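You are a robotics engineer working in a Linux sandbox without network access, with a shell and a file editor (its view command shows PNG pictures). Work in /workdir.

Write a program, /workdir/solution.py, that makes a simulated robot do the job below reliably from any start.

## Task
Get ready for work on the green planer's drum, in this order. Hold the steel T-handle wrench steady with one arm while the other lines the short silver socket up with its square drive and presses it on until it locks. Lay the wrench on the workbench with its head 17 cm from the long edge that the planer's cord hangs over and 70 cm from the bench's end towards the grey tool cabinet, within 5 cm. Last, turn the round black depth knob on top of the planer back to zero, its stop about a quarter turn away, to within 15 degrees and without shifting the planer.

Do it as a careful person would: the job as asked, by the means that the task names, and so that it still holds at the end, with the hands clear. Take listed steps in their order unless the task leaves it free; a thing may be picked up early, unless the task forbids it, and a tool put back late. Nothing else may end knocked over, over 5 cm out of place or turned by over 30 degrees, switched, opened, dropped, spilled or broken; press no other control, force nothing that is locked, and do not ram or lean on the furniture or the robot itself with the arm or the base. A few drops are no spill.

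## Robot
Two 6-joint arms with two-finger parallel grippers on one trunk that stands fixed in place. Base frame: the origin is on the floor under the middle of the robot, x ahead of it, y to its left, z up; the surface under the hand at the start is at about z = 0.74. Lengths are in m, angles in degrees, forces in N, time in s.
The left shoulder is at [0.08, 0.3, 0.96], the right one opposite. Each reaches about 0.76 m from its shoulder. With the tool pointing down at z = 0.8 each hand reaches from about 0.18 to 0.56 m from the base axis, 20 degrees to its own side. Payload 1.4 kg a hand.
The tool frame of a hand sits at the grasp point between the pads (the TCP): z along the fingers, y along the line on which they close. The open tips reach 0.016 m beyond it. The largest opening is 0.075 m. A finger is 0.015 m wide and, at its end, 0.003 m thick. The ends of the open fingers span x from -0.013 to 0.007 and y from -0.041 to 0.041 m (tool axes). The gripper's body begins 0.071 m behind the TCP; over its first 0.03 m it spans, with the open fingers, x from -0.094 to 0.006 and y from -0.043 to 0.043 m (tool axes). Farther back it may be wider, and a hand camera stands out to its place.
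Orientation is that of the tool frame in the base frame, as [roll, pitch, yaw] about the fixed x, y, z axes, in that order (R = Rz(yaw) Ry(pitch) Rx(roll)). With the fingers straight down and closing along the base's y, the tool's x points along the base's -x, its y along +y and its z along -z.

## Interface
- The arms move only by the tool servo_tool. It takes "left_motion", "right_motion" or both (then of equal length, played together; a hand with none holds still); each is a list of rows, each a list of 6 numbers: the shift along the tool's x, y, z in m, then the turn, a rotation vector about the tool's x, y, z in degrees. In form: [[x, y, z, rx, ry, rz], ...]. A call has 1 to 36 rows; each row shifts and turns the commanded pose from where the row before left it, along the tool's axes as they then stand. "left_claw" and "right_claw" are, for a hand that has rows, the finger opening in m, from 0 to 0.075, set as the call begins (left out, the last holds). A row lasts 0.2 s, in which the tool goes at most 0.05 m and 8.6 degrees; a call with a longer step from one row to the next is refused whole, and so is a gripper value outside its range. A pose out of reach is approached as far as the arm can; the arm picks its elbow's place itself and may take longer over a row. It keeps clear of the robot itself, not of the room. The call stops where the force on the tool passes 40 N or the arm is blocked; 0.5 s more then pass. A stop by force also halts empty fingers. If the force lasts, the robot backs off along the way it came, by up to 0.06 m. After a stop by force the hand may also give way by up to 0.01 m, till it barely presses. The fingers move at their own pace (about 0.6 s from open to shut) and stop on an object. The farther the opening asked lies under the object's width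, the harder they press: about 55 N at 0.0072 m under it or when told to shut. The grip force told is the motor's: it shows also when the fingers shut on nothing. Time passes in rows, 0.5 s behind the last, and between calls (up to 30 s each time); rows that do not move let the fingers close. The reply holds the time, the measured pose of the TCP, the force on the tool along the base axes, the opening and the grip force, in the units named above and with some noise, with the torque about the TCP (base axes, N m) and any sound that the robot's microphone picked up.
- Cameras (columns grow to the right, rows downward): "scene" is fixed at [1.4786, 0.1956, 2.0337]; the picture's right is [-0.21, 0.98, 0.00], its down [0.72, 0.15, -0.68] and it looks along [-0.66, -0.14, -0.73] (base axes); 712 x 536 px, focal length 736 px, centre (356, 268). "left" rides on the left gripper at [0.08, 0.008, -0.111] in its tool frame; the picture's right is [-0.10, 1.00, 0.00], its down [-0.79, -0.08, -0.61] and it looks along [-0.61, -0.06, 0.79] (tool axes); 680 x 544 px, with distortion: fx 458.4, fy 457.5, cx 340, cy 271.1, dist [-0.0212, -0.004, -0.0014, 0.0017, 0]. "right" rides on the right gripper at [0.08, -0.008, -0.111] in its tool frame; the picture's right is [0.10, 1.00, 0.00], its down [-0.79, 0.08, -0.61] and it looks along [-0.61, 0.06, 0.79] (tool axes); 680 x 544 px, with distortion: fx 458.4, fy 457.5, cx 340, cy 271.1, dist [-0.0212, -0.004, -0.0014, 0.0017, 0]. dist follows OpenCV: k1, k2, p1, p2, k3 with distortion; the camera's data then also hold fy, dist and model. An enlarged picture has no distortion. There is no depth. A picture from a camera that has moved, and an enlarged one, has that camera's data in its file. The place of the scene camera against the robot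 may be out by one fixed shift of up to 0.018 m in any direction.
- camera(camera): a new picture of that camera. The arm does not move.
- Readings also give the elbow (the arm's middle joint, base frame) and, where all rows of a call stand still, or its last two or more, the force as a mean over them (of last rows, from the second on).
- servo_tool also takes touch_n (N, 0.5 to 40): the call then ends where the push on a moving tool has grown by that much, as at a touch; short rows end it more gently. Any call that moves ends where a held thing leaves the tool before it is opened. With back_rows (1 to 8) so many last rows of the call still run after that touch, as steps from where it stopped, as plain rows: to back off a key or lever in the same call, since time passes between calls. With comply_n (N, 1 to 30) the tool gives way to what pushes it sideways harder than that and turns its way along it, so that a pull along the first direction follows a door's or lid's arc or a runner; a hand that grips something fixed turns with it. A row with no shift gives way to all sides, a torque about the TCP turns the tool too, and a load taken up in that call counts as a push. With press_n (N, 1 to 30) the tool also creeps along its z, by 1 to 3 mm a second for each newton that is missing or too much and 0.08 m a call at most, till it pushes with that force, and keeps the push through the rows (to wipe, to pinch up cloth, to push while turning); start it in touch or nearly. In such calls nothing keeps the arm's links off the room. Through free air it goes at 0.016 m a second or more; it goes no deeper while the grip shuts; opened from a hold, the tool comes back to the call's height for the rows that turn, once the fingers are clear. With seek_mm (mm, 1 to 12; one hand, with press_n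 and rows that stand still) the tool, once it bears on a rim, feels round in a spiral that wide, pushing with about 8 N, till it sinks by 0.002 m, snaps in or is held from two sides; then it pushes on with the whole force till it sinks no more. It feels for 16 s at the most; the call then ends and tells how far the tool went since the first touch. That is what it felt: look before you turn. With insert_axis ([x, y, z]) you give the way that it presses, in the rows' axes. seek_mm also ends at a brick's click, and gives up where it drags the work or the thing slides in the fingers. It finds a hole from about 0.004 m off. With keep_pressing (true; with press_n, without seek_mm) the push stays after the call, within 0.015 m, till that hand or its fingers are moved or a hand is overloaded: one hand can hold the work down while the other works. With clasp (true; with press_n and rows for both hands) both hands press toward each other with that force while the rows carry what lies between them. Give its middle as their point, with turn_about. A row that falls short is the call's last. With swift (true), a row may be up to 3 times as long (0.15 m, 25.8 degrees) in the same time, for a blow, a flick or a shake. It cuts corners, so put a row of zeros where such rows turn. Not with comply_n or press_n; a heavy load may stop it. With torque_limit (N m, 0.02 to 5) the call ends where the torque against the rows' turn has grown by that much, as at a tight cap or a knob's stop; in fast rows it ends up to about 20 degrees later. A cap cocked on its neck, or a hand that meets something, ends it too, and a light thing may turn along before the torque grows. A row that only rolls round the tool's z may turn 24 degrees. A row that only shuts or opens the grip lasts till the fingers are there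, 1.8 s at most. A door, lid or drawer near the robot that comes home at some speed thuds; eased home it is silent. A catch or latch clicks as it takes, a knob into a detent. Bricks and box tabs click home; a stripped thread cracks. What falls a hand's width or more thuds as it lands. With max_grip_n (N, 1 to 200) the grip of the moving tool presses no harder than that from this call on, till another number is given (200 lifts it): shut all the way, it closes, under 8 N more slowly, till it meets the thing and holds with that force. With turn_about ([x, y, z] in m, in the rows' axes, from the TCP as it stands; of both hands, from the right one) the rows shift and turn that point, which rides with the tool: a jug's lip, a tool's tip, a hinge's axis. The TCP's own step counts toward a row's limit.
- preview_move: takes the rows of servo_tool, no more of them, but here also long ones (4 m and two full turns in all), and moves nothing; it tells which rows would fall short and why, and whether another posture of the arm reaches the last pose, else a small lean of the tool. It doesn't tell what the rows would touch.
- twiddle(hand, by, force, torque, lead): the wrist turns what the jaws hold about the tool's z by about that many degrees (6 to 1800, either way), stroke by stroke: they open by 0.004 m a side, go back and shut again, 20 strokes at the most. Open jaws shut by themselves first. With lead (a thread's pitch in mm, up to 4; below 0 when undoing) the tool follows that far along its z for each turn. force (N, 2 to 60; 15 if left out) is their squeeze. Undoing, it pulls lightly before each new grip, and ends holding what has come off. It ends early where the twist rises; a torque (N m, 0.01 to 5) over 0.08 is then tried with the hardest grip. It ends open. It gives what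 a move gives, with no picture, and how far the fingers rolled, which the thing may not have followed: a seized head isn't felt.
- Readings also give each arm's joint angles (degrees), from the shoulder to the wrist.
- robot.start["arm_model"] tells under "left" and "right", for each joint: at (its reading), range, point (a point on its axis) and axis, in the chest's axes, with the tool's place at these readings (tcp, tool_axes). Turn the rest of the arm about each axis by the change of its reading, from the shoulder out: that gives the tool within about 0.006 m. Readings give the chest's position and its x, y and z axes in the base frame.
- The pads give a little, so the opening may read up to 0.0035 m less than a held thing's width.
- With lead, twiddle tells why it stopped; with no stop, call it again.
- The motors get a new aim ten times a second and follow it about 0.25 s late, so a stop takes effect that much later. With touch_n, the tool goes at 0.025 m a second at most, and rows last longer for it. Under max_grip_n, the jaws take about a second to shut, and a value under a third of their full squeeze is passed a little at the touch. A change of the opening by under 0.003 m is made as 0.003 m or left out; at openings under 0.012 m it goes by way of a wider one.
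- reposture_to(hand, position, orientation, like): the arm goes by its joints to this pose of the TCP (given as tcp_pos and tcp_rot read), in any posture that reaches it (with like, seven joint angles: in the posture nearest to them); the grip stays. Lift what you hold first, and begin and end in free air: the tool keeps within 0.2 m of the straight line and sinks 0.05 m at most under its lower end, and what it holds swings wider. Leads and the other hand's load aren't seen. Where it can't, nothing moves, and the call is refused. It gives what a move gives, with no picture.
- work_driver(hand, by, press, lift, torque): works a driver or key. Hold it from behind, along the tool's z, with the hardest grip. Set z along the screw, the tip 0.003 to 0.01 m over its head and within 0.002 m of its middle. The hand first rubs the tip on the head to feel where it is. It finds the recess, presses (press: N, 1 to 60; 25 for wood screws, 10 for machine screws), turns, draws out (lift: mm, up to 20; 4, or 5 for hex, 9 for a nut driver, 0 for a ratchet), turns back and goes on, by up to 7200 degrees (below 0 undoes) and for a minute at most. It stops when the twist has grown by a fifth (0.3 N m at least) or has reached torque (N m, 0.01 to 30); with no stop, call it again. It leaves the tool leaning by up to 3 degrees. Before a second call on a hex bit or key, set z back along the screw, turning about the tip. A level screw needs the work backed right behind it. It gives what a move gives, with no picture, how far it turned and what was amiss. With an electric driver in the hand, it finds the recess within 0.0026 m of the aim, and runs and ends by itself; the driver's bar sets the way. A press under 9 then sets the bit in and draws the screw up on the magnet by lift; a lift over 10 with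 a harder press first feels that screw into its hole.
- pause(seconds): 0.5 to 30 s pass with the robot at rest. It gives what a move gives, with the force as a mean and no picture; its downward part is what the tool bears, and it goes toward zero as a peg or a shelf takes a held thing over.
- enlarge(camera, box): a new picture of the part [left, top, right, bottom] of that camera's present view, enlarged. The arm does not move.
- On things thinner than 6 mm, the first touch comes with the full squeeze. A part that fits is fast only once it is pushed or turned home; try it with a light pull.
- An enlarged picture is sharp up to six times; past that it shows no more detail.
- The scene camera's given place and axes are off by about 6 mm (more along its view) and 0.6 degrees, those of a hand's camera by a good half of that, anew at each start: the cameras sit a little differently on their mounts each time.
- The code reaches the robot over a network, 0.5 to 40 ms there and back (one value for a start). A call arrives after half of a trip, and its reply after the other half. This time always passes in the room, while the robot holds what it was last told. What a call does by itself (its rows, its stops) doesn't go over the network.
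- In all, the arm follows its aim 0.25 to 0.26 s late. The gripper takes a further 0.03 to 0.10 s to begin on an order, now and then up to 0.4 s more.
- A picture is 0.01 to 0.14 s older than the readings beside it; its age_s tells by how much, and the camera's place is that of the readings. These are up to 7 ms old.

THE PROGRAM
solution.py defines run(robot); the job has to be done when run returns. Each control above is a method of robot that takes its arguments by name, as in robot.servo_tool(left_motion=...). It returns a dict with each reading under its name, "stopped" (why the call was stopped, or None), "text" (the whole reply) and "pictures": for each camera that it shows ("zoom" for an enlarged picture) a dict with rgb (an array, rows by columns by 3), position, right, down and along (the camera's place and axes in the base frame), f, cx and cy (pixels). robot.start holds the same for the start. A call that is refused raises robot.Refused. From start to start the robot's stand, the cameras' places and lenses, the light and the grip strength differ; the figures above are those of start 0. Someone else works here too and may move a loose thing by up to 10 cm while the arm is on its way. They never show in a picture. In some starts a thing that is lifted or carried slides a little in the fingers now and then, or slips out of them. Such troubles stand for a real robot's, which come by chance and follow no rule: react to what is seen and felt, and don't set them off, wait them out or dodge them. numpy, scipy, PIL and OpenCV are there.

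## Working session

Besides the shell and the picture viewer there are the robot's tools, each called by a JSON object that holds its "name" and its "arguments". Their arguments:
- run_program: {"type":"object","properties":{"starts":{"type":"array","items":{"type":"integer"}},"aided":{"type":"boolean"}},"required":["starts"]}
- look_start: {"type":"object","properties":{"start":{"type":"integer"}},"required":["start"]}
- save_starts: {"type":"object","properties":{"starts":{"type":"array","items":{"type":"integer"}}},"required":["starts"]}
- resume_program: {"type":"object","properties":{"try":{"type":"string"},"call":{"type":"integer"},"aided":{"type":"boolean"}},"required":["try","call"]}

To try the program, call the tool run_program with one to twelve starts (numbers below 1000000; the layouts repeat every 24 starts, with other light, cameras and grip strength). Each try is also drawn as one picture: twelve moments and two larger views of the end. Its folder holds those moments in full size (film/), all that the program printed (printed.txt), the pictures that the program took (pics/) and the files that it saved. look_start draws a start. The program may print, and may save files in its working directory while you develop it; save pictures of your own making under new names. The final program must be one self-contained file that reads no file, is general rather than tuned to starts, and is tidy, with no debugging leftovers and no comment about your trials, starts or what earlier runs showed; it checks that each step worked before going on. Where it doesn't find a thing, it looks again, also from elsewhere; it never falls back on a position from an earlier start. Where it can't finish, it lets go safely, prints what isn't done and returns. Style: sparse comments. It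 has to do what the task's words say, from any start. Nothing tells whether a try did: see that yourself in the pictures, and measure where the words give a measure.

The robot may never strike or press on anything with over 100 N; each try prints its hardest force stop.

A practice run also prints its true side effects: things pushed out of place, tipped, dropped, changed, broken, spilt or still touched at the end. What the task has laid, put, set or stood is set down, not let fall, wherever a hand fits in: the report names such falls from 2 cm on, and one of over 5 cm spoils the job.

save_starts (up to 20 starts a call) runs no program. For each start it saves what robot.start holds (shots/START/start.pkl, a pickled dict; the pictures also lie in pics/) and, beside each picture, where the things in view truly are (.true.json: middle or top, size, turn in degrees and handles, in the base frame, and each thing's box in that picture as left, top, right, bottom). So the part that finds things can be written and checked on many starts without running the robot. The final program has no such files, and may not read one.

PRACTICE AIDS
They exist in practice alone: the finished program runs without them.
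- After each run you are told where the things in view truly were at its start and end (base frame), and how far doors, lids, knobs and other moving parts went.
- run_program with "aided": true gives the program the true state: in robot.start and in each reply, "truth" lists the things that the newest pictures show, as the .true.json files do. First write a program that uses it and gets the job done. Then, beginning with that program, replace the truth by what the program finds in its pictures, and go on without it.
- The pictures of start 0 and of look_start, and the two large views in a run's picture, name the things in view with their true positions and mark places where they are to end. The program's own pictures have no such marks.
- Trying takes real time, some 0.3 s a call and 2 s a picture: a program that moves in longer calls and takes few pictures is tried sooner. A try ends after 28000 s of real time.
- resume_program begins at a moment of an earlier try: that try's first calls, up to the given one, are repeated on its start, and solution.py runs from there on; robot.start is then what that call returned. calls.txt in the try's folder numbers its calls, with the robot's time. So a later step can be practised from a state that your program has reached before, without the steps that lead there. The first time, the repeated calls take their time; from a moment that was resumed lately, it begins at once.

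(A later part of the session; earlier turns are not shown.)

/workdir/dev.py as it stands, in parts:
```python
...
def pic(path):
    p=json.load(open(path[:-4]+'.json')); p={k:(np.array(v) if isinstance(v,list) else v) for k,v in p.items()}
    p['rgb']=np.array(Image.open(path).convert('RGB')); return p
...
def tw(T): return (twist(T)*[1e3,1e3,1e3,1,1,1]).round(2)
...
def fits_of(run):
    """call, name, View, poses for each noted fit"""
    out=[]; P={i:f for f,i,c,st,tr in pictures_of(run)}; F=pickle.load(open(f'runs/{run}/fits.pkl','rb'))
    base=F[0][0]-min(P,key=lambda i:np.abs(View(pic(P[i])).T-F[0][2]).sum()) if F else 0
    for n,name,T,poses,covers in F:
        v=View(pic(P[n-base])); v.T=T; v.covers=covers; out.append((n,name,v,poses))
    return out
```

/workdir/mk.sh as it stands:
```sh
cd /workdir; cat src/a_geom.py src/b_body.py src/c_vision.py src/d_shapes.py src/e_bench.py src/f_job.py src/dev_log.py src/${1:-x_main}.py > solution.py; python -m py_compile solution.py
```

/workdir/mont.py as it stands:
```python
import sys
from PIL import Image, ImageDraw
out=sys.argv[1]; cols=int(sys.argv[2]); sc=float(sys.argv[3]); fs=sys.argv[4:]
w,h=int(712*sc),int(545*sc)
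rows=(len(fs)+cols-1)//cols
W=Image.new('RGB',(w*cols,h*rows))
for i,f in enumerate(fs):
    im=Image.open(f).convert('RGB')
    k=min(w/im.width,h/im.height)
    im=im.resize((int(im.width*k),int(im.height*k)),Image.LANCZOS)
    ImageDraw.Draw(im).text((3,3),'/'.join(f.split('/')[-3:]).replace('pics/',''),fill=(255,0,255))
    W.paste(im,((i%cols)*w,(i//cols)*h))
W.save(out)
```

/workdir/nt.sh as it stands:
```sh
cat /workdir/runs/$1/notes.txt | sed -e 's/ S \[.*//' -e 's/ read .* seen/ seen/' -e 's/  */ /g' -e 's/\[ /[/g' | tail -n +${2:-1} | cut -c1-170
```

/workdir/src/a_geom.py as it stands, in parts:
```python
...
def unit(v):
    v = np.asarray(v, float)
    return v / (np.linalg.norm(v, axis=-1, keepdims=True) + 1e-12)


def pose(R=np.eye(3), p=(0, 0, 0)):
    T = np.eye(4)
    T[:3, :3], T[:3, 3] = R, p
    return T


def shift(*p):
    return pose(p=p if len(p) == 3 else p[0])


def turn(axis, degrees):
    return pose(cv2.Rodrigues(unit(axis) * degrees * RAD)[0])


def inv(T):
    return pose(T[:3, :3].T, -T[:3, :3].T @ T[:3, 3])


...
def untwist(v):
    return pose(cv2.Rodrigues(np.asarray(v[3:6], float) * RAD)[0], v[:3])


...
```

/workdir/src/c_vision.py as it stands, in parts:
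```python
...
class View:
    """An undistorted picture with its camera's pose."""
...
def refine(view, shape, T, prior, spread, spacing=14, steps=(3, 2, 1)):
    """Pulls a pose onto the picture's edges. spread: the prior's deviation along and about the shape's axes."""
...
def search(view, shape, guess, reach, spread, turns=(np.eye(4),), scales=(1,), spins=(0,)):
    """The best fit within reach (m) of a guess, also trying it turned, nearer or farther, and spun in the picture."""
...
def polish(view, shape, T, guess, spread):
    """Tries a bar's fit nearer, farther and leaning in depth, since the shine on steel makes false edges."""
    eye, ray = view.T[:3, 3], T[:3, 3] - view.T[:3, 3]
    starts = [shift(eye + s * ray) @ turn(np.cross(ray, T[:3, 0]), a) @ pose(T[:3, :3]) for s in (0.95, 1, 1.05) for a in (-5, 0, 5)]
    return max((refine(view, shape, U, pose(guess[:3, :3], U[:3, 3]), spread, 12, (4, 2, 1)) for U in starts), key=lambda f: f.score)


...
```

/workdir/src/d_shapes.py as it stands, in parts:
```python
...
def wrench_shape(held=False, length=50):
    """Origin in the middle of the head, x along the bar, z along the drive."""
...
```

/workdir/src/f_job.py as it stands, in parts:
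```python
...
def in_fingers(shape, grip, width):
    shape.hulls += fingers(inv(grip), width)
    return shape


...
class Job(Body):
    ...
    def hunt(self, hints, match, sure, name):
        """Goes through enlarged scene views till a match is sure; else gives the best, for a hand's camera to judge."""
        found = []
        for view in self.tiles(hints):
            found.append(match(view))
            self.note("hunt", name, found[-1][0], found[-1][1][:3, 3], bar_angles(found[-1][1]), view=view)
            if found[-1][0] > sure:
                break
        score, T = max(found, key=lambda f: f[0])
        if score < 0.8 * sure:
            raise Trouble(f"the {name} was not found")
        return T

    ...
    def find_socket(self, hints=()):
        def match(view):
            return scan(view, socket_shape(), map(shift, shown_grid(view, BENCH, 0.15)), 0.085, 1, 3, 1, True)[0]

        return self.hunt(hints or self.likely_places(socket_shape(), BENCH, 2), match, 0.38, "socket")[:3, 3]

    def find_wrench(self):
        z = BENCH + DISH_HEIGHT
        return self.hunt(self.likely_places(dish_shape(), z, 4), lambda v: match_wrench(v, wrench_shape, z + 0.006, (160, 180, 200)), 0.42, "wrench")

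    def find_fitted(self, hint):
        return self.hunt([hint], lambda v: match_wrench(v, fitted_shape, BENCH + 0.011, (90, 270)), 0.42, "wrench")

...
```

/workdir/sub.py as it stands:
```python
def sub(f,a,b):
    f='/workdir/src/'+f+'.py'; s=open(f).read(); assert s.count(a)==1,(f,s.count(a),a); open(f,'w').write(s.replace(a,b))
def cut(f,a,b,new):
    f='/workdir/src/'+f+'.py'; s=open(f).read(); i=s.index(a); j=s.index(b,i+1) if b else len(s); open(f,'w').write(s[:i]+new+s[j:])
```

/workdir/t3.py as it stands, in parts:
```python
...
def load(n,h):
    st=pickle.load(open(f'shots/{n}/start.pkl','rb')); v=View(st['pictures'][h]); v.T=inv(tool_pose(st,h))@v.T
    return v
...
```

{"name": "run_program", "arguments": {"starts": [35,37,41,43,1234,70707], "aided": true}}

```text
start 35: the program ran to its end; ended at 297 s after 139 calls; force stops 0; side effects: none; picture: runs/029_start35/film.png
truly, at the start (base frame, m): sliding t-handle middle [0.493, -0.107, 0.781], turned -45.0 degrees; workbench middle top [0.5, 0.08, 0.74], turned -90.0 degrees; planer depth knob middle [0.583, 0.272, 0.814], turned to 90.0 degrees (shut 0.0, open 240.0); ten millimetre socket middle [0.42, -0.25, 0.762], turned -90.0 degrees; try square middle [0.331, 0.434, 0.744], turned 48.0 degrees; planer front shoe middle [0.583, 0.278, 0.744], slid to 0.0007 (shut 0.0, open 0.002); electric planer middle [0.575, 0.408, 0.813], turned -89.0 degrees; t-handle bar middle [0.493, -0.104, 0.788], slid to -0.0 (shut 0.115, open -0.111); steel parts dish middle [0.5, -0.1, 0.761], turned -90.0 degrees; wax tin lid middle [0.5, -0.6, 0.767], turned -90.0 degrees; wax tin middle [0.5, -0.6, 0.755], turned -90.0 degrees; clamp bolt middle [0.648, 0.099, 0.745], turned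 -64.0 degrees
truly, at the end (base frame, m): sliding t-handle middle [0.38, 0.036, 0.751], turned -5.0 degrees; workbench middle top [0.5, 0.08, 0.74], turned -90.0 degrees; planer depth knob middle [0.584, 0.272, 0.814], turned to 0.0 degrees (shut 0.0, open 240.0); try square middle [0.333, 0.435, 0.744], turned 48.0 degrees; second clamp plate middle [0.583, 0.334, 0.785], turned 91.0 degrees; planer drum middle [0.582, 0.34, 0.765], turned to 3.7 degrees (shut 0.0, open 360.0); electric planer middle [0.575, 0.408, 0.813], turned -89.0 degrees; planer front shoe middle [0.584, 0.277, 0.744], slid to 0.0 (shut 0.0, open 0.002); steel parts dish middle [0.5, -0.1, 0.761], turned -90.0 degrees; ten millimetre socket middle [0.383, 0.067, 0.751], turned -5.0 degrees; t-handle bar middle [0.377, 0.03, 0.751], slid to -0.0008 (shut 0.115, open -0.111); wax tin lid middle [0.5, -0.6, 0.767], turned -90.0 degrees; wax tin middle [0.5, -0.6, 0.755], turned -90.0 degrees; clamp bolt middle [0.648, 0.099, 0.745], turned -64.0 degrees
truly, parts that move: planer depth knob turns from 0 (shut) to 240 (open) degrees: 90 at the start, -0 to 90 on the way, 0 at the end; planer front shoe slides from 0 (shut) to 2 (open) mm: 0.7 at the start, 0 to 0.7 on the way, 0 at the end; t-handle bar slides from 115 (shut) to -111 (open) mm: -0 at the start, -1 to -0 on the way, -0.8 at the end; planer drum turns from 0 (shut) to 360 (open) degrees: 1.4 at the start, 1.4 to 3.7 on the way, 3.7 at the end; planer trigger slides from 0 (shut) to 7 (open) mm: -0 at the start, -0 to -0 on the way, -0 at the end

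start 37: the program ran to its end; ended at 246 s after 117 calls; force stops 0; side effects: none; picture: runs/029_start37/film.png
truly, at the start (base frame, m): sliding t-handle middle [0.493, -0.107, 0.781], turned -45.0 degrees; workbench middle top [0.5, 0.08, 0.74], turned -90.0 degrees; planer depth knob middle [0.583, 0.272, 0.814], turned to 90.0 degrees (shut 0.0, open 240.0); ten millimetre socket middle [0.42, -0.25, 0.762], turned -90.0 degrees; try square middle [0.331, 0.434, 0.744], turned 48.0 degrees; planer front shoe middle [0.583, 0.278, 0.744], slid to 0.0007 (shut 0.0, open 0.002); electric planer middle [0.575, 0.408, 0.813], turned -89.0 degrees; t-handle bar middle [0.493, -0.104, 0.788], slid to -0.0 (shut 0.115, open -0.111); steel parts dish middle [0.5, -0.1, 0.761], turned -90.0 degrees; wax tin lid middle [0.5, -0.6, 0.767], turned -90.0 degrees; wax tin middle [0.5, -0.6, 0.755], turned -90.0 degrees; clamp bolt middle [0.648, 0.099, 0.745], turned -64.0 degrees
truly, at the end (base frame, m): sliding t-handle middle [0.366, 0.011, 0.751], turned -9.0 degrees; workbench middle top [0.5, 0.08, 0.74], turned -90.0 degrees; planer depth knob middle [0.584, 0.271, 0.814], turned to 0.0 degrees (shut 0.0, open 240.0); try square middle [0.333, 0.435, 0.744], turned 48.0 degrees; electric planer middle [0.575, 0.408, 0.813], turned -89.0 degrees; planer front shoe middle [0.584, 0.277, 0.744], slid to 0.0 (shut 0.0, open 0.002); steel parts dish middle [0.5, -0.1, 0.761], turned -90.0 degrees; ten millimetre socket middle [0.371, 0.041, 0.751], turned -10.0 degrees; t-handle bar middle [0.363, 0.005, 0.751], slid to -0.0003 (shut 0.115, open -0.111); wax tin lid middle [0.5, -0.6, 0.767], turned -90.0 degrees; wax tin middle [0.5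, -0.6, 0.755], turned -90.0 degrees; clamp bolt middle [0.648, 0.099, 0.745], turned -64.0 degrees
truly, parts that move: planer depth knob turns from 0 (shut) to 240 (open) degrees: 90 at the start, -0 to 90 on the way, 0 at the end; planer front shoe slides from 0 (shut) to 2 (open) mm: 0.7 at the start, 0 to 0.7 on the way, 0 at the end; t-handle bar slides from 115 (shut) to -111 (open) mm: -0 at the start, -0.3 to -0 on the way, -0.3 at the end

start 41: the program ran to its end; ended at 249 s after 117 calls; force stops 0; side effects: none; picture: runs/029_start41/film.png
truly, at the start (base frame, m): sliding t-handle middle [0.493, -0.107, 0.781], turned -45.0 degrees; workbench middle top [0.5, 0.08, 0.74], turned -90.0 degrees; planer depth knob middle [0.583, 0.272, 0.814], turned to 90.0 degrees (shut 0.0, open 240.0); ten millimetre socket middle [0.42, -0.25, 0.762], turned -90.0 degrees; try square middle [0.331, 0.434, 0.744], turned 48.0 degrees; planer front shoe middle [0.583, 0.278, 0.744], slid to 0.0007 (shut 0.0, open 0.002); t-handle bar middle [0.493, -0.104, 0.788], slid to -0.0 (shut 0.115, open -0.111); electric planer middle [0.575, 0.408, 0.813], turned -89.0 degrees; steel parts dish middle [0.5, -0.1, 0.761], turned -90.0 degrees; wax tin lid middle [0.5, -0.6, 0.767], turned -90.0 degrees; wax tin middle [0.5, -0.6, 0.755], turned -90.0 degrees; clamp bolt middle [0.648, 0.099, 0.745], turned -64.0 degrees
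truly, at the end (base frame, m): sliding t-handle middle [0.378, 0.029, 0.751], turned -6.0 degrees; workbench middle top [0.5, 0.08, 0.74], turned -90.0 degrees; planer depth knob middle [0.583, 0.272, 0.814], turned to 0.0 degrees (shut 0.0, open 240.0); try square middle [0.333, 0.435, 0.744], turned 48.0 degrees; electric planer middle [0.575, 0.408, 0.813], turned -89.0 degrees; planer front shoe middle [0.583, 0.278, 0.744], slid to 0.0 (shut 0.0, open 0.002); steel parts dish middle [0.5, -0.1, 0.761], turned -90.0 degrees; ten millimetre socket middle [0.381, 0.059, 0.751], turned -5.0 degrees; t-handle bar middle [0.375, 0.022, 0.751], slid to -0.0004 (shut 0.115, open -0.111); wax tin lid middle [0.5, -0.6, 0.767], turned -90.0 degrees; wax tin middle [0.5, -0.6, 0.755], turned -90.0 degrees; clamp bolt middle [0.648, 0.099, 0.745], turned -64.0 degrees
truly, parts that move: planer depth knob turns from 0 (shut) to 240 (open) degrees: 90 at the start, -0 to 90 on the way, 0 at the end; planer front shoe slides from 0 (shut) to 2 (open) mm: 0.7 at the start, 0 to 0.7 on the way, 0 at the end; t-handle bar slides from 115 (shut) to -111 (open) mm: -0 at the start, -0.4 to -0 on the way, -0.4 at the end; planer drum turns from 0 (shut) to 360 (open) degrees: 2.8 at the start, 2.8 to 3.1 on the way, 3.1 at the end

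start 43: the program ran to its end; ended at 248 s after 117 calls; force stops 0; side effects: none; picture: runs/029_start43/film.png
truly, at the start (base frame, m): sliding t-handle middle [0.493, -0.107, 0.781], turned -45.0 degrees; workbench middle top [0.5, 0.08, 0.74], turned -90.0 degrees; planer depth knob middle [0.583, 0.272, 0.814], turned to 90.0 degrees (shut 0.0, open 240.0); ten millimetre socket middle [0.42, -0.25, 0.762], turned -90.0 degrees; try square middle [0.331, 0.434, 0.744], turned 48.0 degrees; planer front shoe middle [0.583, 0.278, 0.744], slid to 0.0007 (shut 0.0, open 0.002); electric planer middle [0.575, 0.408, 0.813], turned -89.0 degrees; t-handle bar middle [0.493, -0.104, 0.788], slid to -0.0 (shut 0.115, open -0.111); steel parts dish middle [0.5, -0.1, 0.761], turned -90.0 degrees; wax tin lid middle [0.5, -0.6, 0.767], turned -90.0 degrees; wax tin middle [0.5, -0.6, 0.755], turned -90.0 degrees; clamp bolt middle [0.648, 0.099, 0.745], turned -64.0 degrees
truly, at the end (base frame, m): sliding t-handle middle [0.383, 0.019, 0.751], turned -8.0 degrees; workbench middle top [0.5, 0.08, 0.74], turned -90.0 degrees; planer depth knob middle [0.584, 0.272, 0.814], turned to 0.0 degrees (shut 0.0, open 240.0); try square middle [0.333, 0.435, 0.744], turned 48.0 degrees; electric planer middle [0.575, 0.408, 0.813], turned -89.0 degrees; planer front shoe middle [0.584, 0.277, 0.744], slid to 0.0 (shut 0.0, open 0.002); steel parts dish middle [0.5, -0.1, 0.761], turned -90.0 degrees; ten millimetre socket middle [0.388, 0.049, 0.751], turned -8.0 degrees; t-handle bar middle [0.38, 0.013, 0.751], slid to -0.0003 (shut 0.115, open -0.111); wax tin lid middle [0.5, -0.6, 0.767], turned -90.0 degrees; wax tin middle [0.5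, -0.6, 0.755], turned -90.0 degrees; clamp bolt middle [0.648, 0.099, 0.745], turned -64.0 degrees
truly, parts that move: planer depth knob turns from 0 (shut) to 240 (open) degrees: 90 at the start, -0 to 90 on the way, 0 at the end; planer front shoe slides from 0 (shut) to 2 (open) mm: 0.7 at the start, 0 to 0.7 on the way, 0 at the end; t-handle bar slides from 115 (shut) to -111 (open) mm: -0 at the start, -0.4 to -0 on the way, -0.3 at the end; planer drum turns from 0 (shut) to 360 (open) degrees: 2.7 at the start, 2.7 to 3.1 on the way, 3.1 at the end

start 1234: the program ran to its end; ended at 247 s after 117 calls; force stops 0; side effects: none; picture: runs/029_start1234/film.png
truly, at the start (base frame, m): sliding t-handle middle [0.493, -0.107, 0.781], turned -45.0 degrees; workbench middle top [0.5, 0.08, 0.74], turned -90.0 degrees; planer depth knob middle [0.583, 0.272, 0.814], turned to 90.0 degrees (shut 0.0, open 240.0); ten millimetre socket middle [0.42, -0.25, 0.762], turned -90.0 degrees; try square middle [0.331, 0.434, 0.744], turned 48.0 degrees; planer front shoe middle [0.583, 0.278, 0.744], slid to 0.0007 (shut 0.0, open 0.002); electric planer middle [0.575, 0.408, 0.813], turned -89.0 degrees; t-handle bar middle [0.493, -0.104, 0.788], slid to -0.0 (shut 0.115, open -0.111); steel parts dish middle [0.5, -0.1, 0.761], turned -90.0 degrees; wax tin lid middle [0.5, -0.6, 0.767], turned -90.0 degrees; wax tin middle [0.5, -0.6, 0.755], turned -90.0 degrees; clamp bolt middle [0.648, 0.099, 0.745], turned -64.0 degrees
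truly, at the end (base frame, m): sliding t-handle middle [0.374, 0.034, 0.751], turned -6.0 degrees; workbench middle top [0.5, 0.08, 0.74], turned -90.0 degrees; planer depth knob middle [0.583, 0.272, 0.814], turned to 0.0 degrees (shut 0.0, open 240.0); try square middle [0.333, 0.435, 0.744], turned 48.0 degrees; electric planer middle [0.575, 0.408, 0.813], turned -89.0 degrees; steel parts dish middle [0.5, -0.1, 0.761], turned -90.0 degrees; planer front shoe middle [0.583, 0.278, 0.744], slid to 0.0 (shut 0.0, open 0.002); ten millimetre socket middle [0.377, 0.064, 0.751], turned -6.0 degrees; t-handle bar middle [0.371, 0.028, 0.751], slid to -0.0002 (shut 0.115, open -0.111); wax tin lid middle [0.5, -0.6, 0.767], turned -90.0 degrees; wax tin middle [0.5, -0.6, 0.755], turned -90.0 degrees; clamp bolt middle [0.648, 0.099, 0.745], turned -64.0 degrees
truly, parts that move: planer depth knob turns from 0 (shut) to 240 (open) degrees: 90 at the start, -0 to 90 on the way, 0 at the end; planer front shoe slides from 0 (shut) to 2 (open) mm: 0.7 at the start, 0 to 0.7 on the way, 0 at the end; t-handle bar slides from 115 (shut) to -111 (open) mm: -0 at the start, -0.4 to -0 on the way, -0.2 at the end; planer trigger slides from 0 (shut) to 7 (open) mm: -0 at the start, -0 to -0 on the way, -0 at the end; planer drum turns from 0 (shut) to 360 (open) degrees: 2.7 at the start, 2.7 to 3.1 on the way, 3.1 at the end

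start 70707: the program ran to its end; ended at 253 s after 117 calls; force stops 0; side effects: none; picture: runs/029_start70707/film.png
truly, at the start (base frame, m): sliding t-handle middle [0.543, -0.157, 0.781], turned -45.0 degrees; workbench middle top [0.55, 0.03, 0.74], turned -90.0 degrees; planer depth knob middle [0.633, 0.222, 0.814], turned to 90.0 degrees (shut 0.0, open 240.0); ten millimetre socket middle [0.47, -0.3, 0.762], turned -90.0 degrees; try square middle [0.381, 0.384, 0.744], turned 48.0 degrees; t-handle bar middle [0.543, -0.154, 0.788], slid to -0.0 (shut 0.115, open -0.111); steel parts dish middle [0.55, -0.15, 0.761], turned -90.0 degrees; electric planer middle [0.624, 0.358, 0.813], turned -89.0 degrees; planer front shoe middle [0.633, 0.228, 0.744], slid to 0.0007 (shut 0.0, open 0.002); wax tin lid middle [0.55, -0.65, 0.767], turned -90.0 degrees; wax tin middle [0.55, -0.65, 0.755], turned -90.0 degrees; clamp bolt middle [0.698, 0.049, 0.745], turned -64.0 degrees
truly, at the end (base frame, m): sliding t-handle middle [0.416, -0.033, 0.751], turned -11.0 degrees; workbench middle top [0.55, 0.03, 0.74], turned -90.0 degrees; planer depth knob middle [0.633, 0.221, 0.814], turned to 0.0 degrees (shut 0.0, open 240.0); try square middle [0.383, 0.386, 0.744], turned 48.0 degrees; steel parts dish middle [0.55, -0.15, 0.761], turned -90.0 degrees; electric planer middle [0.624, 0.358, 0.813], turned -89.0 degrees; t-handle bar middle [0.412, -0.039, 0.751], slid to -0.0005 (shut 0.115, open -0.111); planer front shoe middle [0.633, 0.227, 0.744], slid to 0.0 (shut 0.0, open 0.002); ten millimetre socket middle [0.422, -0.003, 0.751], turned -11.0 degrees; wax tin lid middle [0.55, -0.65, 0.767], turned -90.0 degrees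; wax tin middle [0.55, -0.65, 0.755], turned -90.0 degrees
truly, parts that move: planer depth knob turns from 0 (shut) to 240 (open) degrees: 90 at the start, -0 to 90 on the way, 0 at the end; t-handle bar slides from 115 (shut) to -111 (open) mm: -0 at the start, -0.5 to -0 on the way, -0.5 at the end; planer front shoe slides from 0 (shut) to 2 (open) mm: 0.7 at the start, 0 to 0.7 on the way, 0 at the end; planer drum turns from 0 (shut) to 360 (open) degrees: 1.9 at the start, 1.9 to 1.9 on the way, 1.9 at the end
```

```bash
cd /workdir && sh nt.sh 029_start35 15 | head -70; grep -h "hunt wrench\|laid \[" runs/029_*/notes.txt; grep -h "peek " runs/029_*/notes.txt | sed -e 's/  */ /g' | cut -c1-150
```

```text
 31 45.4 bench [0.204 -0.002 0.74 ] -0.50 -0.69
 33 49.6 hunt socket 0.45 [0.363 0.048 0.74 ] (0 0)
 35 54.1 spot left 0.47 [-8.8 2.6 18.2 -2.3 -0.8 -0. ]
 37 57.5 spot left 0.43 [-0.6 4.5 -3.2 0.5 1.1 -0. ]
 40 63.3 socket width 0.0146 [-2. -0.2 1.1 -0. -0.2 -0.1]
 41 65.7 offsets [0.002 0.03 -0.004 0.004 0.028 0. 0.001 0.016 0.015]
 41 65.7 CHECKPOINT socket
 44 70.0 hunt wrench 0.43 [0.491 -0.136 0.788] (135.00 190.00)
 46 77.1 spot right 0.53 [-1.1 -0.8 6. 6.7 1.8 0. ]
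 48 82.0 spot right 0.52 [-3.8 -0.6 -3.5 0.1 -0.3 0.5]
 50 86.2 wrench width 25 180 0.0207 [0.2 0.2 -0.4 -0.1 0.2 -0.1]
 51 88.7 carry margin 17.01
 53 97.3 trim [-0.052 0.308 -0.141 -1.218 0.028 0.017]
 53 97.3 CHECKPOINT wrench
 57 106.3 peek (-4 -34 38) 0.55 0.67 0.96 0.67 W [-0. 0.1 0.3 0.1 1.7 0.6]
 57 106.3 peeked off 7.41 roll -32.61 link [19.2 16.8 3.2 4.1 -3.6 -0.4]
 59 110.3 sight 0.47 0.46 0.56 W [-2.5 -10.3 -12.6 -5.5 -2.3 -2.4]
 59 110.3 seen [4.3 8.2 26.5 4.9 3.5 -0.2]
 59 110.3 CHECKPOINT aligned
 61 113.2 sight 0.52 0.48 0.63 W [7.5 12. 6.4 -0.5 3.7 -3.6]
 61 113.2 seen [-4.5 -16.9 -1.3 6.2 7.4 -0.1]
 63 116.0 sight 0.51 0.52 0.62 W [-2.4 -0.2 1.3 0.1 2.4 -1.7]
 63 116.0 seen [4.8 -3.1 3.5 8.5 6.9 -0.2]
 64 121.8 steer [-3. 3.5 -8.4 8.6 8.8 0.3] [-3.4, 1.3, -3.7] [3.1, -2.2, -2.0] 
 65 126.2 steer [-3.9 -2.6 -19.2 1. -1.5 -0.2] [4.6, 3.9, -0.1] [-1.6, -3.8, -4.9] 
 65 126.2 caught (1 -1) [-3.86 -2.562 -19.22 0.996 -1.454 -0.237]
 66 128.4 steer [-6.1 -2. -27.2 1.2 -1.4 -0.4] [5.6, 19.4, -1.1] [-2.1, -18.0, -5.8] snap
 67 130.5 steer [-2.2 -1.8 -16.4 0.4 0.1 -0.4] [1.0, 0.3, -1.5] [0.1, 1.3, -2.0] snap
 68 132.2 steer [-1.7 -1.8 -12.8 0.7 0.5 -0.5] [4.9, -4.8, -0.9] [-0.5, 5.4, 1.1] snap
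 69 134.0 steer [-2.6 -2.1 -17.8 1. -0.3 -0.4] [-1.6, -0.3, -1.6] [-0.2, 0.2, -3.2] snap
 69 134.0 CHECKPOINT fitted
 72 138.4 spot left 0.47 [-6.5 -4.7 -1.2 1.4 -0.2 1.1]
 75 144.7 regrip width 0.0206 [1.2 1.7 -0.6 -0.6 0.2 -0.3]
 79 157.3 carry margin 9.80
 84 166.8 spot left 0.48 [-1.7 -2.5 0.8 -0.1 0.2 -0.8]
 84 166.8 over goal [0.376 0.02 0.753] 175 [-0.004 -0.115 -0.093 -0.347 1.683 -0.153]
 86 171.5 down [0.378 0.019 0.767] -0.004066
 91 182.0 hunt wrench 0.40 [0.377 -0.004 0.751] (175.00 90.00)
 92 182.0 hunt wrench 0.24 [0.353 -0.56 0.751] (179.00 270.00)
 93 182.0 hunt wrench 0.25 [0.115 -0.129 0.751] (168.00 270.00)
 94 182.0 hunt wrench 0.30 [0.208 0.322 0.751] (-129.00 270.00)
 95 182.0 hunt wrench 0.31 [0.475 -0.56 0.751] (-178.00 270.00)
 96 182.0 hunt wrench 0.21 [0.49 -0.032 0.751] (164.00 90.00)
 97 182.0 hunt wrench 0.39 [0.377 -0.005 0.751] (175.00 90.00)
 98 182.0 hunt wrench 0.23 [0.582 0.449 0.751] (137.00 90.00)
 99 182.0 hunt wrench 0.44 [0.475 0.256 0.751] (151.00 260.00)
 99 182.0 laid [97.427 238.839 9.784]
 99 182.0 CHECKPOINT laid
101 182.0 dial 2.33 [0.581 0.234 0.836] 180.00
102 182.0 dial 2.31 [0.581 0.234 0.836] -178.00
102 182.0 knob grip 25 25 48.00
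104 222.5 spot left 0.41 [13.3 16.3 8.1 0.4 -3.8 -0. ]
106 225.0 spot left 0.42 [-7.6 1.9 -0.8 -0.7 -4.9 0. ]
111 235.7 knob width 0.0494 [-1.5 0.5 2.5 0. -0.2 -0.4]
112 240.8 turned [-0.1 2.6 1.6 -1.1 0.3 -0.4] [-2.7, -1.3, 0.5] [0.24, -0.16, 0.16] snapclick
116 248.1 spot left 0.43 [-0.5 -1.2 1.7 -0.8 -5.1 -0. ]
118 253.0 knob width 0.0499 [-1.6 0. -0.2 -0.2 -0.3 -0.4]
119 258.1 turned [0.1 3. -0.7 -1.1 0.3 -1.3] [-6.8, -0.3, -2.1] [0.2, -0.08, 0.25] snapclickclick
124 267.5 dial 2.28 [0.581 0.235 0.836] 90.00
124 267.5 knob grip 25 25 18.00
126 270.9 spot left 0.41 [11.4 14.9 8.6 -0.4 -6.3 -0. ]
128 273.4 spot left 0.41 [-5.9 2.3 0. -0.9 -5. 0. ]
133 284.0 knob width 0.0496 [-2.2 -0.4 -0.3 -0.1 -0.4 -0. ]
134 287.7 turned [-3.3 0.6 -0. -0. -0.6 -0.9] [4.4, -0.2, 0.3] [0.0, -0.02, 0.15] snapclickclick
139 296.8 dial 2.33 [0.581 0.235 0.836] 90.00
139 296.8 CHECKPOINT knob
 31  56.5 hunt wrench 0.60 [ 0.507 -0.089  0.788] (135.00 190.00)
 80 170.5 hunt wrench 0.46 [0.385 0.042 0.751] (173.00 90.00)
 80 170.5 laid [ 0.27  -6.481 11.   ]
 44  70.0 hunt wrench 0.43 [ 0.491 -0.136  0.788] (135.00 190.00)
 91 182.0 hunt wrench 0.40 [ 0.377 -0.004  0.751] (175.00 90.00)
 92 182.0 hunt wrench 0.24 [ 0.353 -0.56   0.751] (179.00 270.00)
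 93 182.0 hunt wrench 0.25 [ 0.115 -0.129  0.751] (168.00 270.00)
 94 182.0 hunt wrench 0.30 [0.208 0.322 0.751] (-129.00 270.00)
 95 182.0 hunt wrench 0.31 [ 0.475 -0.56   0.751] (-178.00 270.00)
 96 182.0 hunt wrench 0.21 [ 0.49  -0.032  0.751] (164.00 90.00)
 97 182.0 hunt wrench 0.39 [ 0.377 -0.005  0.751] (175.00 90.00)
 98 182.0 hunt wrench 0.23 [0.582 0.449 0.751] (137.00 90.00)
 99 182.0 hunt wrench 0.44 [0.475 0.256 0.751] (151.00 260.00)
 99 182.0 laid [ 97.427 238.839   9.784]
 31  56.9 hunt wrench 0.60 [ 0.482 -0.104  0.788] (136.00 190.00)
 80 170.7 hunt wrench 0.52 [0.35  0.006 0.751] (171.00 90.00)
 80 170.7 laid [-2.341 -9.212 11.   ]
 35  64.3 hunt wrench 0.62 [ 0.515 -0.096  0.788] (136.00 190.00)
 81 173.6 hunt wrench 0.46 [0.396 0.031 0.751] (174.00 90.00)
 81 173.6 laid [ 4.753 -2.984 11.   ]
 33  60.8 hunt wrench 0.59 [ 0.496 -0.112  0.788] (135.00 190.00)
 78 167.8 hunt wrench 0.51 [0.384 0.007 0.751] (171.00 90.00)
 78 167.8 laid [10.752 -8.458 11.   ]
 33  61.2 hunt wrench 0.61 [ 0.553 -0.157  0.788] (134.00 190.00)
 79 171.7 hunt wrench 0.46 [ 0.425 -0.038  0.751] (168.00 90.00)
 79 171.7 laid [-5.125 -1.784 11.   ]
 43 90.8 peek (-4 -34 38) 0.54 0.77 0.96 0.54 W [-1.9 0.6 1.6 0.2 -1.4 0.1] S [16.2 6.7 11.9 0.1 6.8 17. ]
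 57 106.3 peek (-4 -34 38) 0.55 0.67 0.96 0.67 W [-0. 0.1 0.3 0.1 1.7 0.6] S [-17.4 7.8 2.2 2.9 4.6 33.2]
 44 93.5 peek (-4 -34 38) 0.57 0.82 0.97 0.53 W [ 0. -0.7 1.3 0.5 -1.9 0.3] S [ 4.9 0.4 2.1 -1.7 7.1 32.5]
 48 100.6 peek (-4 -34 38) 0.57 0.78 0.98 0.65 W [-1. -0. 0.1 0.1 -1.2 0.4] S [-1.8 9.5 7.5 -0.3 6.3 30.3]
 47 99.2 peek (-4 -34 38) 0.66 0.78 0.97 0.54 W [-2.1 -0.4 0.7 -0. 0.7 2. ] S [14.1 7. 0.6 0.5 4. 24.5]
 45 95.6 peek (-4 -34 38) 0.56 0.73 0.97 0.50 W [-0.3 0.4 0.1 -0.4 -1.8 -0.3] S [14.2 -0.6 5.3 -1.4 5.9 23.5]
```

```bash
cd /workdir && ls runs/029_start35/fit_05[79]* runs/029_start35/fit_06[13]* runs/029_start35/fit_09[19]*; python mont.py view/a.png 3 0.9 runs/029_start35/fit_05[79]* runs/029_start35/fit_06[13]* runs/029_start35/fit_09[19]*
```

```text
runs/029_start35/fit_057_29.jpg
runs/029_start35/fit_059_31.jpg
runs/029_start35/fit_061_34.jpg
runs/029_start35/fit_063_36.jpg
runs/029_start35/fit_091_52.jpg
runs/029_start35/fit_099_60.jpg
```

View /workdir/view/a.png

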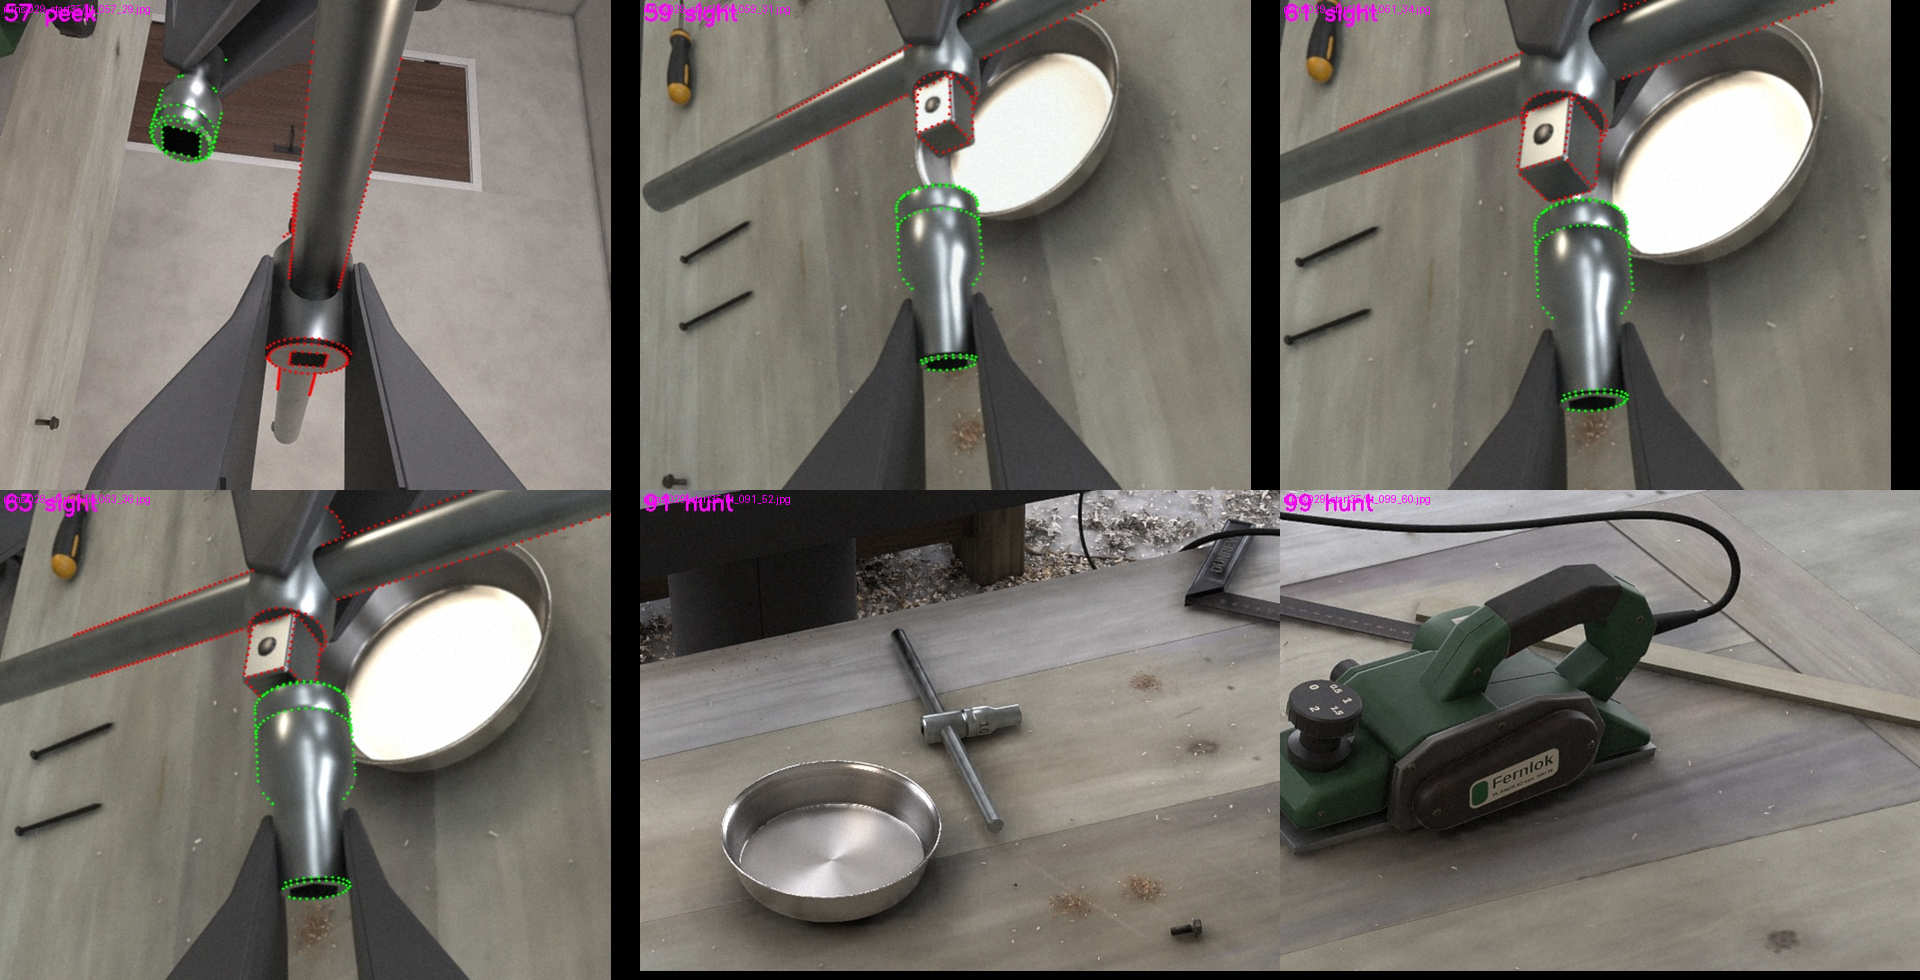

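```bash
cd /workdir && export OMP_NUM_THREADS=1 && cat > u5.py <<'EOF'
exec(open('dev.py').read()); exec(open('src/f_job.py').read())
r='029_start35'
s=pickle.load(open(f'runs/{r}/state_fitted.pkl','rb'))
mk=lambda L:in_fingers(wrench_shape(held=True,length=L),s['held']['right'],.0208)
long,short=mk(75),mk(20)
n,name,v,(W,S)=[f for f in fits_of(r) if f[0]==59][0]
G=W@inv(untwist(np.array([-2.5e-3,-10.3e-3,-12.6e-3,-5.5,-2.3,-2.4])))
a=search(v,short,G,.018,[.005]*3+[3,3,3],scales=(.96,1,1.04),spins=np.arange(-8,9,2)); print(a.score,tw(inv(G)@a.T))
eye=v.T[:3,3]; ray=a.T[:3,3]-eye; print(np.linalg.norm(ray))
for s in (.87,.9,.925,.95,.975,1,1.025,1.05):
  for an in (-5,0,5):
    U=shift(eye + s * ray) @ turn(np.cross(ray, a.T[:3, 0]), an) @ pose(a.T[:3, :3])
    f=refine(v,long,U,pose(G[:3,:3],U[:3,3]),[.004]*3+[4,4,4],12,(4,2,1)); print(s,an,round(f.score,2),tw(inv(G)@f.T))
EOF
python u5.py
```

```text
Traceback (most recent call last):
  File "/workdir/u5.py", line 6, in <module>
    n,name,v,(W,S)=[f for f in fits_of(r) if f[0]==59][0]
                               ~~~~~~~^^^
  File "<string>", line 41, in fits_of
KeyError: 12
```

```bash
cd /workdir && export OMP_NUM_THREADS=1 && python - <<'EOF'
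s=open('dev.py').read()
s=s.replace("base=F[0][0]-min(P,key=lambda i:np.abs(View(pic(P[i])).T-F[0][2]).sum()) if F else 0","base=0 if all(f[0] in P for f in F) else F[0][0]-min(P,key=lambda i:np.abs(View(pic(P[i])).T-F[0][2]).sum())")
open('dev.py','w').write(s)
EOF
python u5.py
```

```text
0.4607302809315198 [ 1.86 -3.45 -6.27 -6.4  -1.17 -3.85]
0.19129927168460997
0.87 -5 0.38 [11.23  5.53  2.35 -6.16 -4.42 -0.14]
0.87 0 0.38 [11.34  5.61  2.43 -6.17 -4.48 -0.08]
0.87 5 0.38 [11.31  5.61  2.42 -6.14 -4.45 -0.1 ]
0.9 -5 0.42 [ 9.4   3.83  0.74 -6.15 -3.67 -0.97]
0.9 0 0.41 [ 9.67  4.07  0.98 -6.16 -3.64 -1.  ]
0.9 5 0.42 [ 9.57  4.    0.9  -6.13 -3.64 -0.98]
0.925 -5 0.52 [ 2.87 -1.19 -4.18 -6.77 -0.12 -4.65]
0.925 0 0.44 [ 6.73  1.03 -1.91 -6.67 -2.71 -2.06]
0.925 5 0.45 [ 6.93  1.02 -1.91 -7.48 -3.23 -1.57]
0.95 -5 0.54 [ 2.62 -1.58 -4.53 -6.68 -0.15 -4.64]
0.95 0 0.54 [ 2.62 -1.69 -4.63 -6.65 -0.24 -4.56]
0.95 5 0.55 [ 2.58 -1.86 -4.78 -6.61 -0.34 -4.47]
0.975 -5 0.56 [ 2.33 -2.1  -5.03 -6.55 -0.23 -4.59]
0.975 0 0.49 [ 2.37 -5.29 -7.79 -6.52 -4.98  0.42]
0.975 5 0.49 [ 2.44 -5.19 -7.71 -6.53 -4.95  0.38]
1 -5 0.51 [ 0.68 -6.86 -9.31 -6.2  -3.71 -0.85]
1 0 0.52 [ 0.19 -7.44 -9.88 -6.12 -3.38 -1.19]
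1 5 0.52 [  0.02  -7.65 -10.06  -6.06  -3.35  -1.23]
1.025 -5 0.55 [ -1.49  -9.27 -11.6   -5.81  -2.71  -1.95]
1.025 0 0.54 [ -1.5   -9.28 -11.61  -5.77  -2.73  -1.93]
1.025 5 0.55 [ -1.37  -9.18 -11.52  -6.03  -2.78  -1.88]
1.05 -5 0.56 [ -2.54 -10.28 -12.6   -5.72  -2.28  -2.41]
1.05 0 0.56 [ -2.49 -10.33 -12.63  -5.52  -2.36  -2.33]
1.05 5 0.56 [ -2.5  -10.25 -12.57  -5.62  -2.3   -2.39]
```

```bash
cd /workdir && cat > /tmp/e3.py <<'EOF'
exec(open('/workdir/sub.py').read())
sub('c_vision','''    return max((refine(view, shape, U, pose(guess[:3, :3], U[:3, 3]), spread, 12, (4, 2, 1)) for U in starts), key=lambda f: f.score)''',
'''    fits = [refine(view, shape, U, pose(guess[:3, :3], U[:3, 3]), spread, 12, (4, 2, 1)) for U in starts]
    return max(fits, key=lambda f: f.score - 4 * abs((f.T - guess)[:3, 3] @ unit(ray)))''')
sub('f_job','''            found.append(match(view))
''','''            score, T = match(view)
            found.append((score - 0.3 * min(0.3, *(np.linalg.norm(T[:3, 3] - p) for p in hints)), T))
''')
sub('f_job','match, 0.38, "socket")','match, 0.36, "socket")')
sub('f_job','(160, 180, 200)), 0.42,','(160, 180, 200)), 0.39,')
sub('f_job','(90, 270)), 0.42,','(90, 270)), 0.37,')
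EOF
python /tmp/e3.py && sh mk.sh
```

```text
(no output)
```

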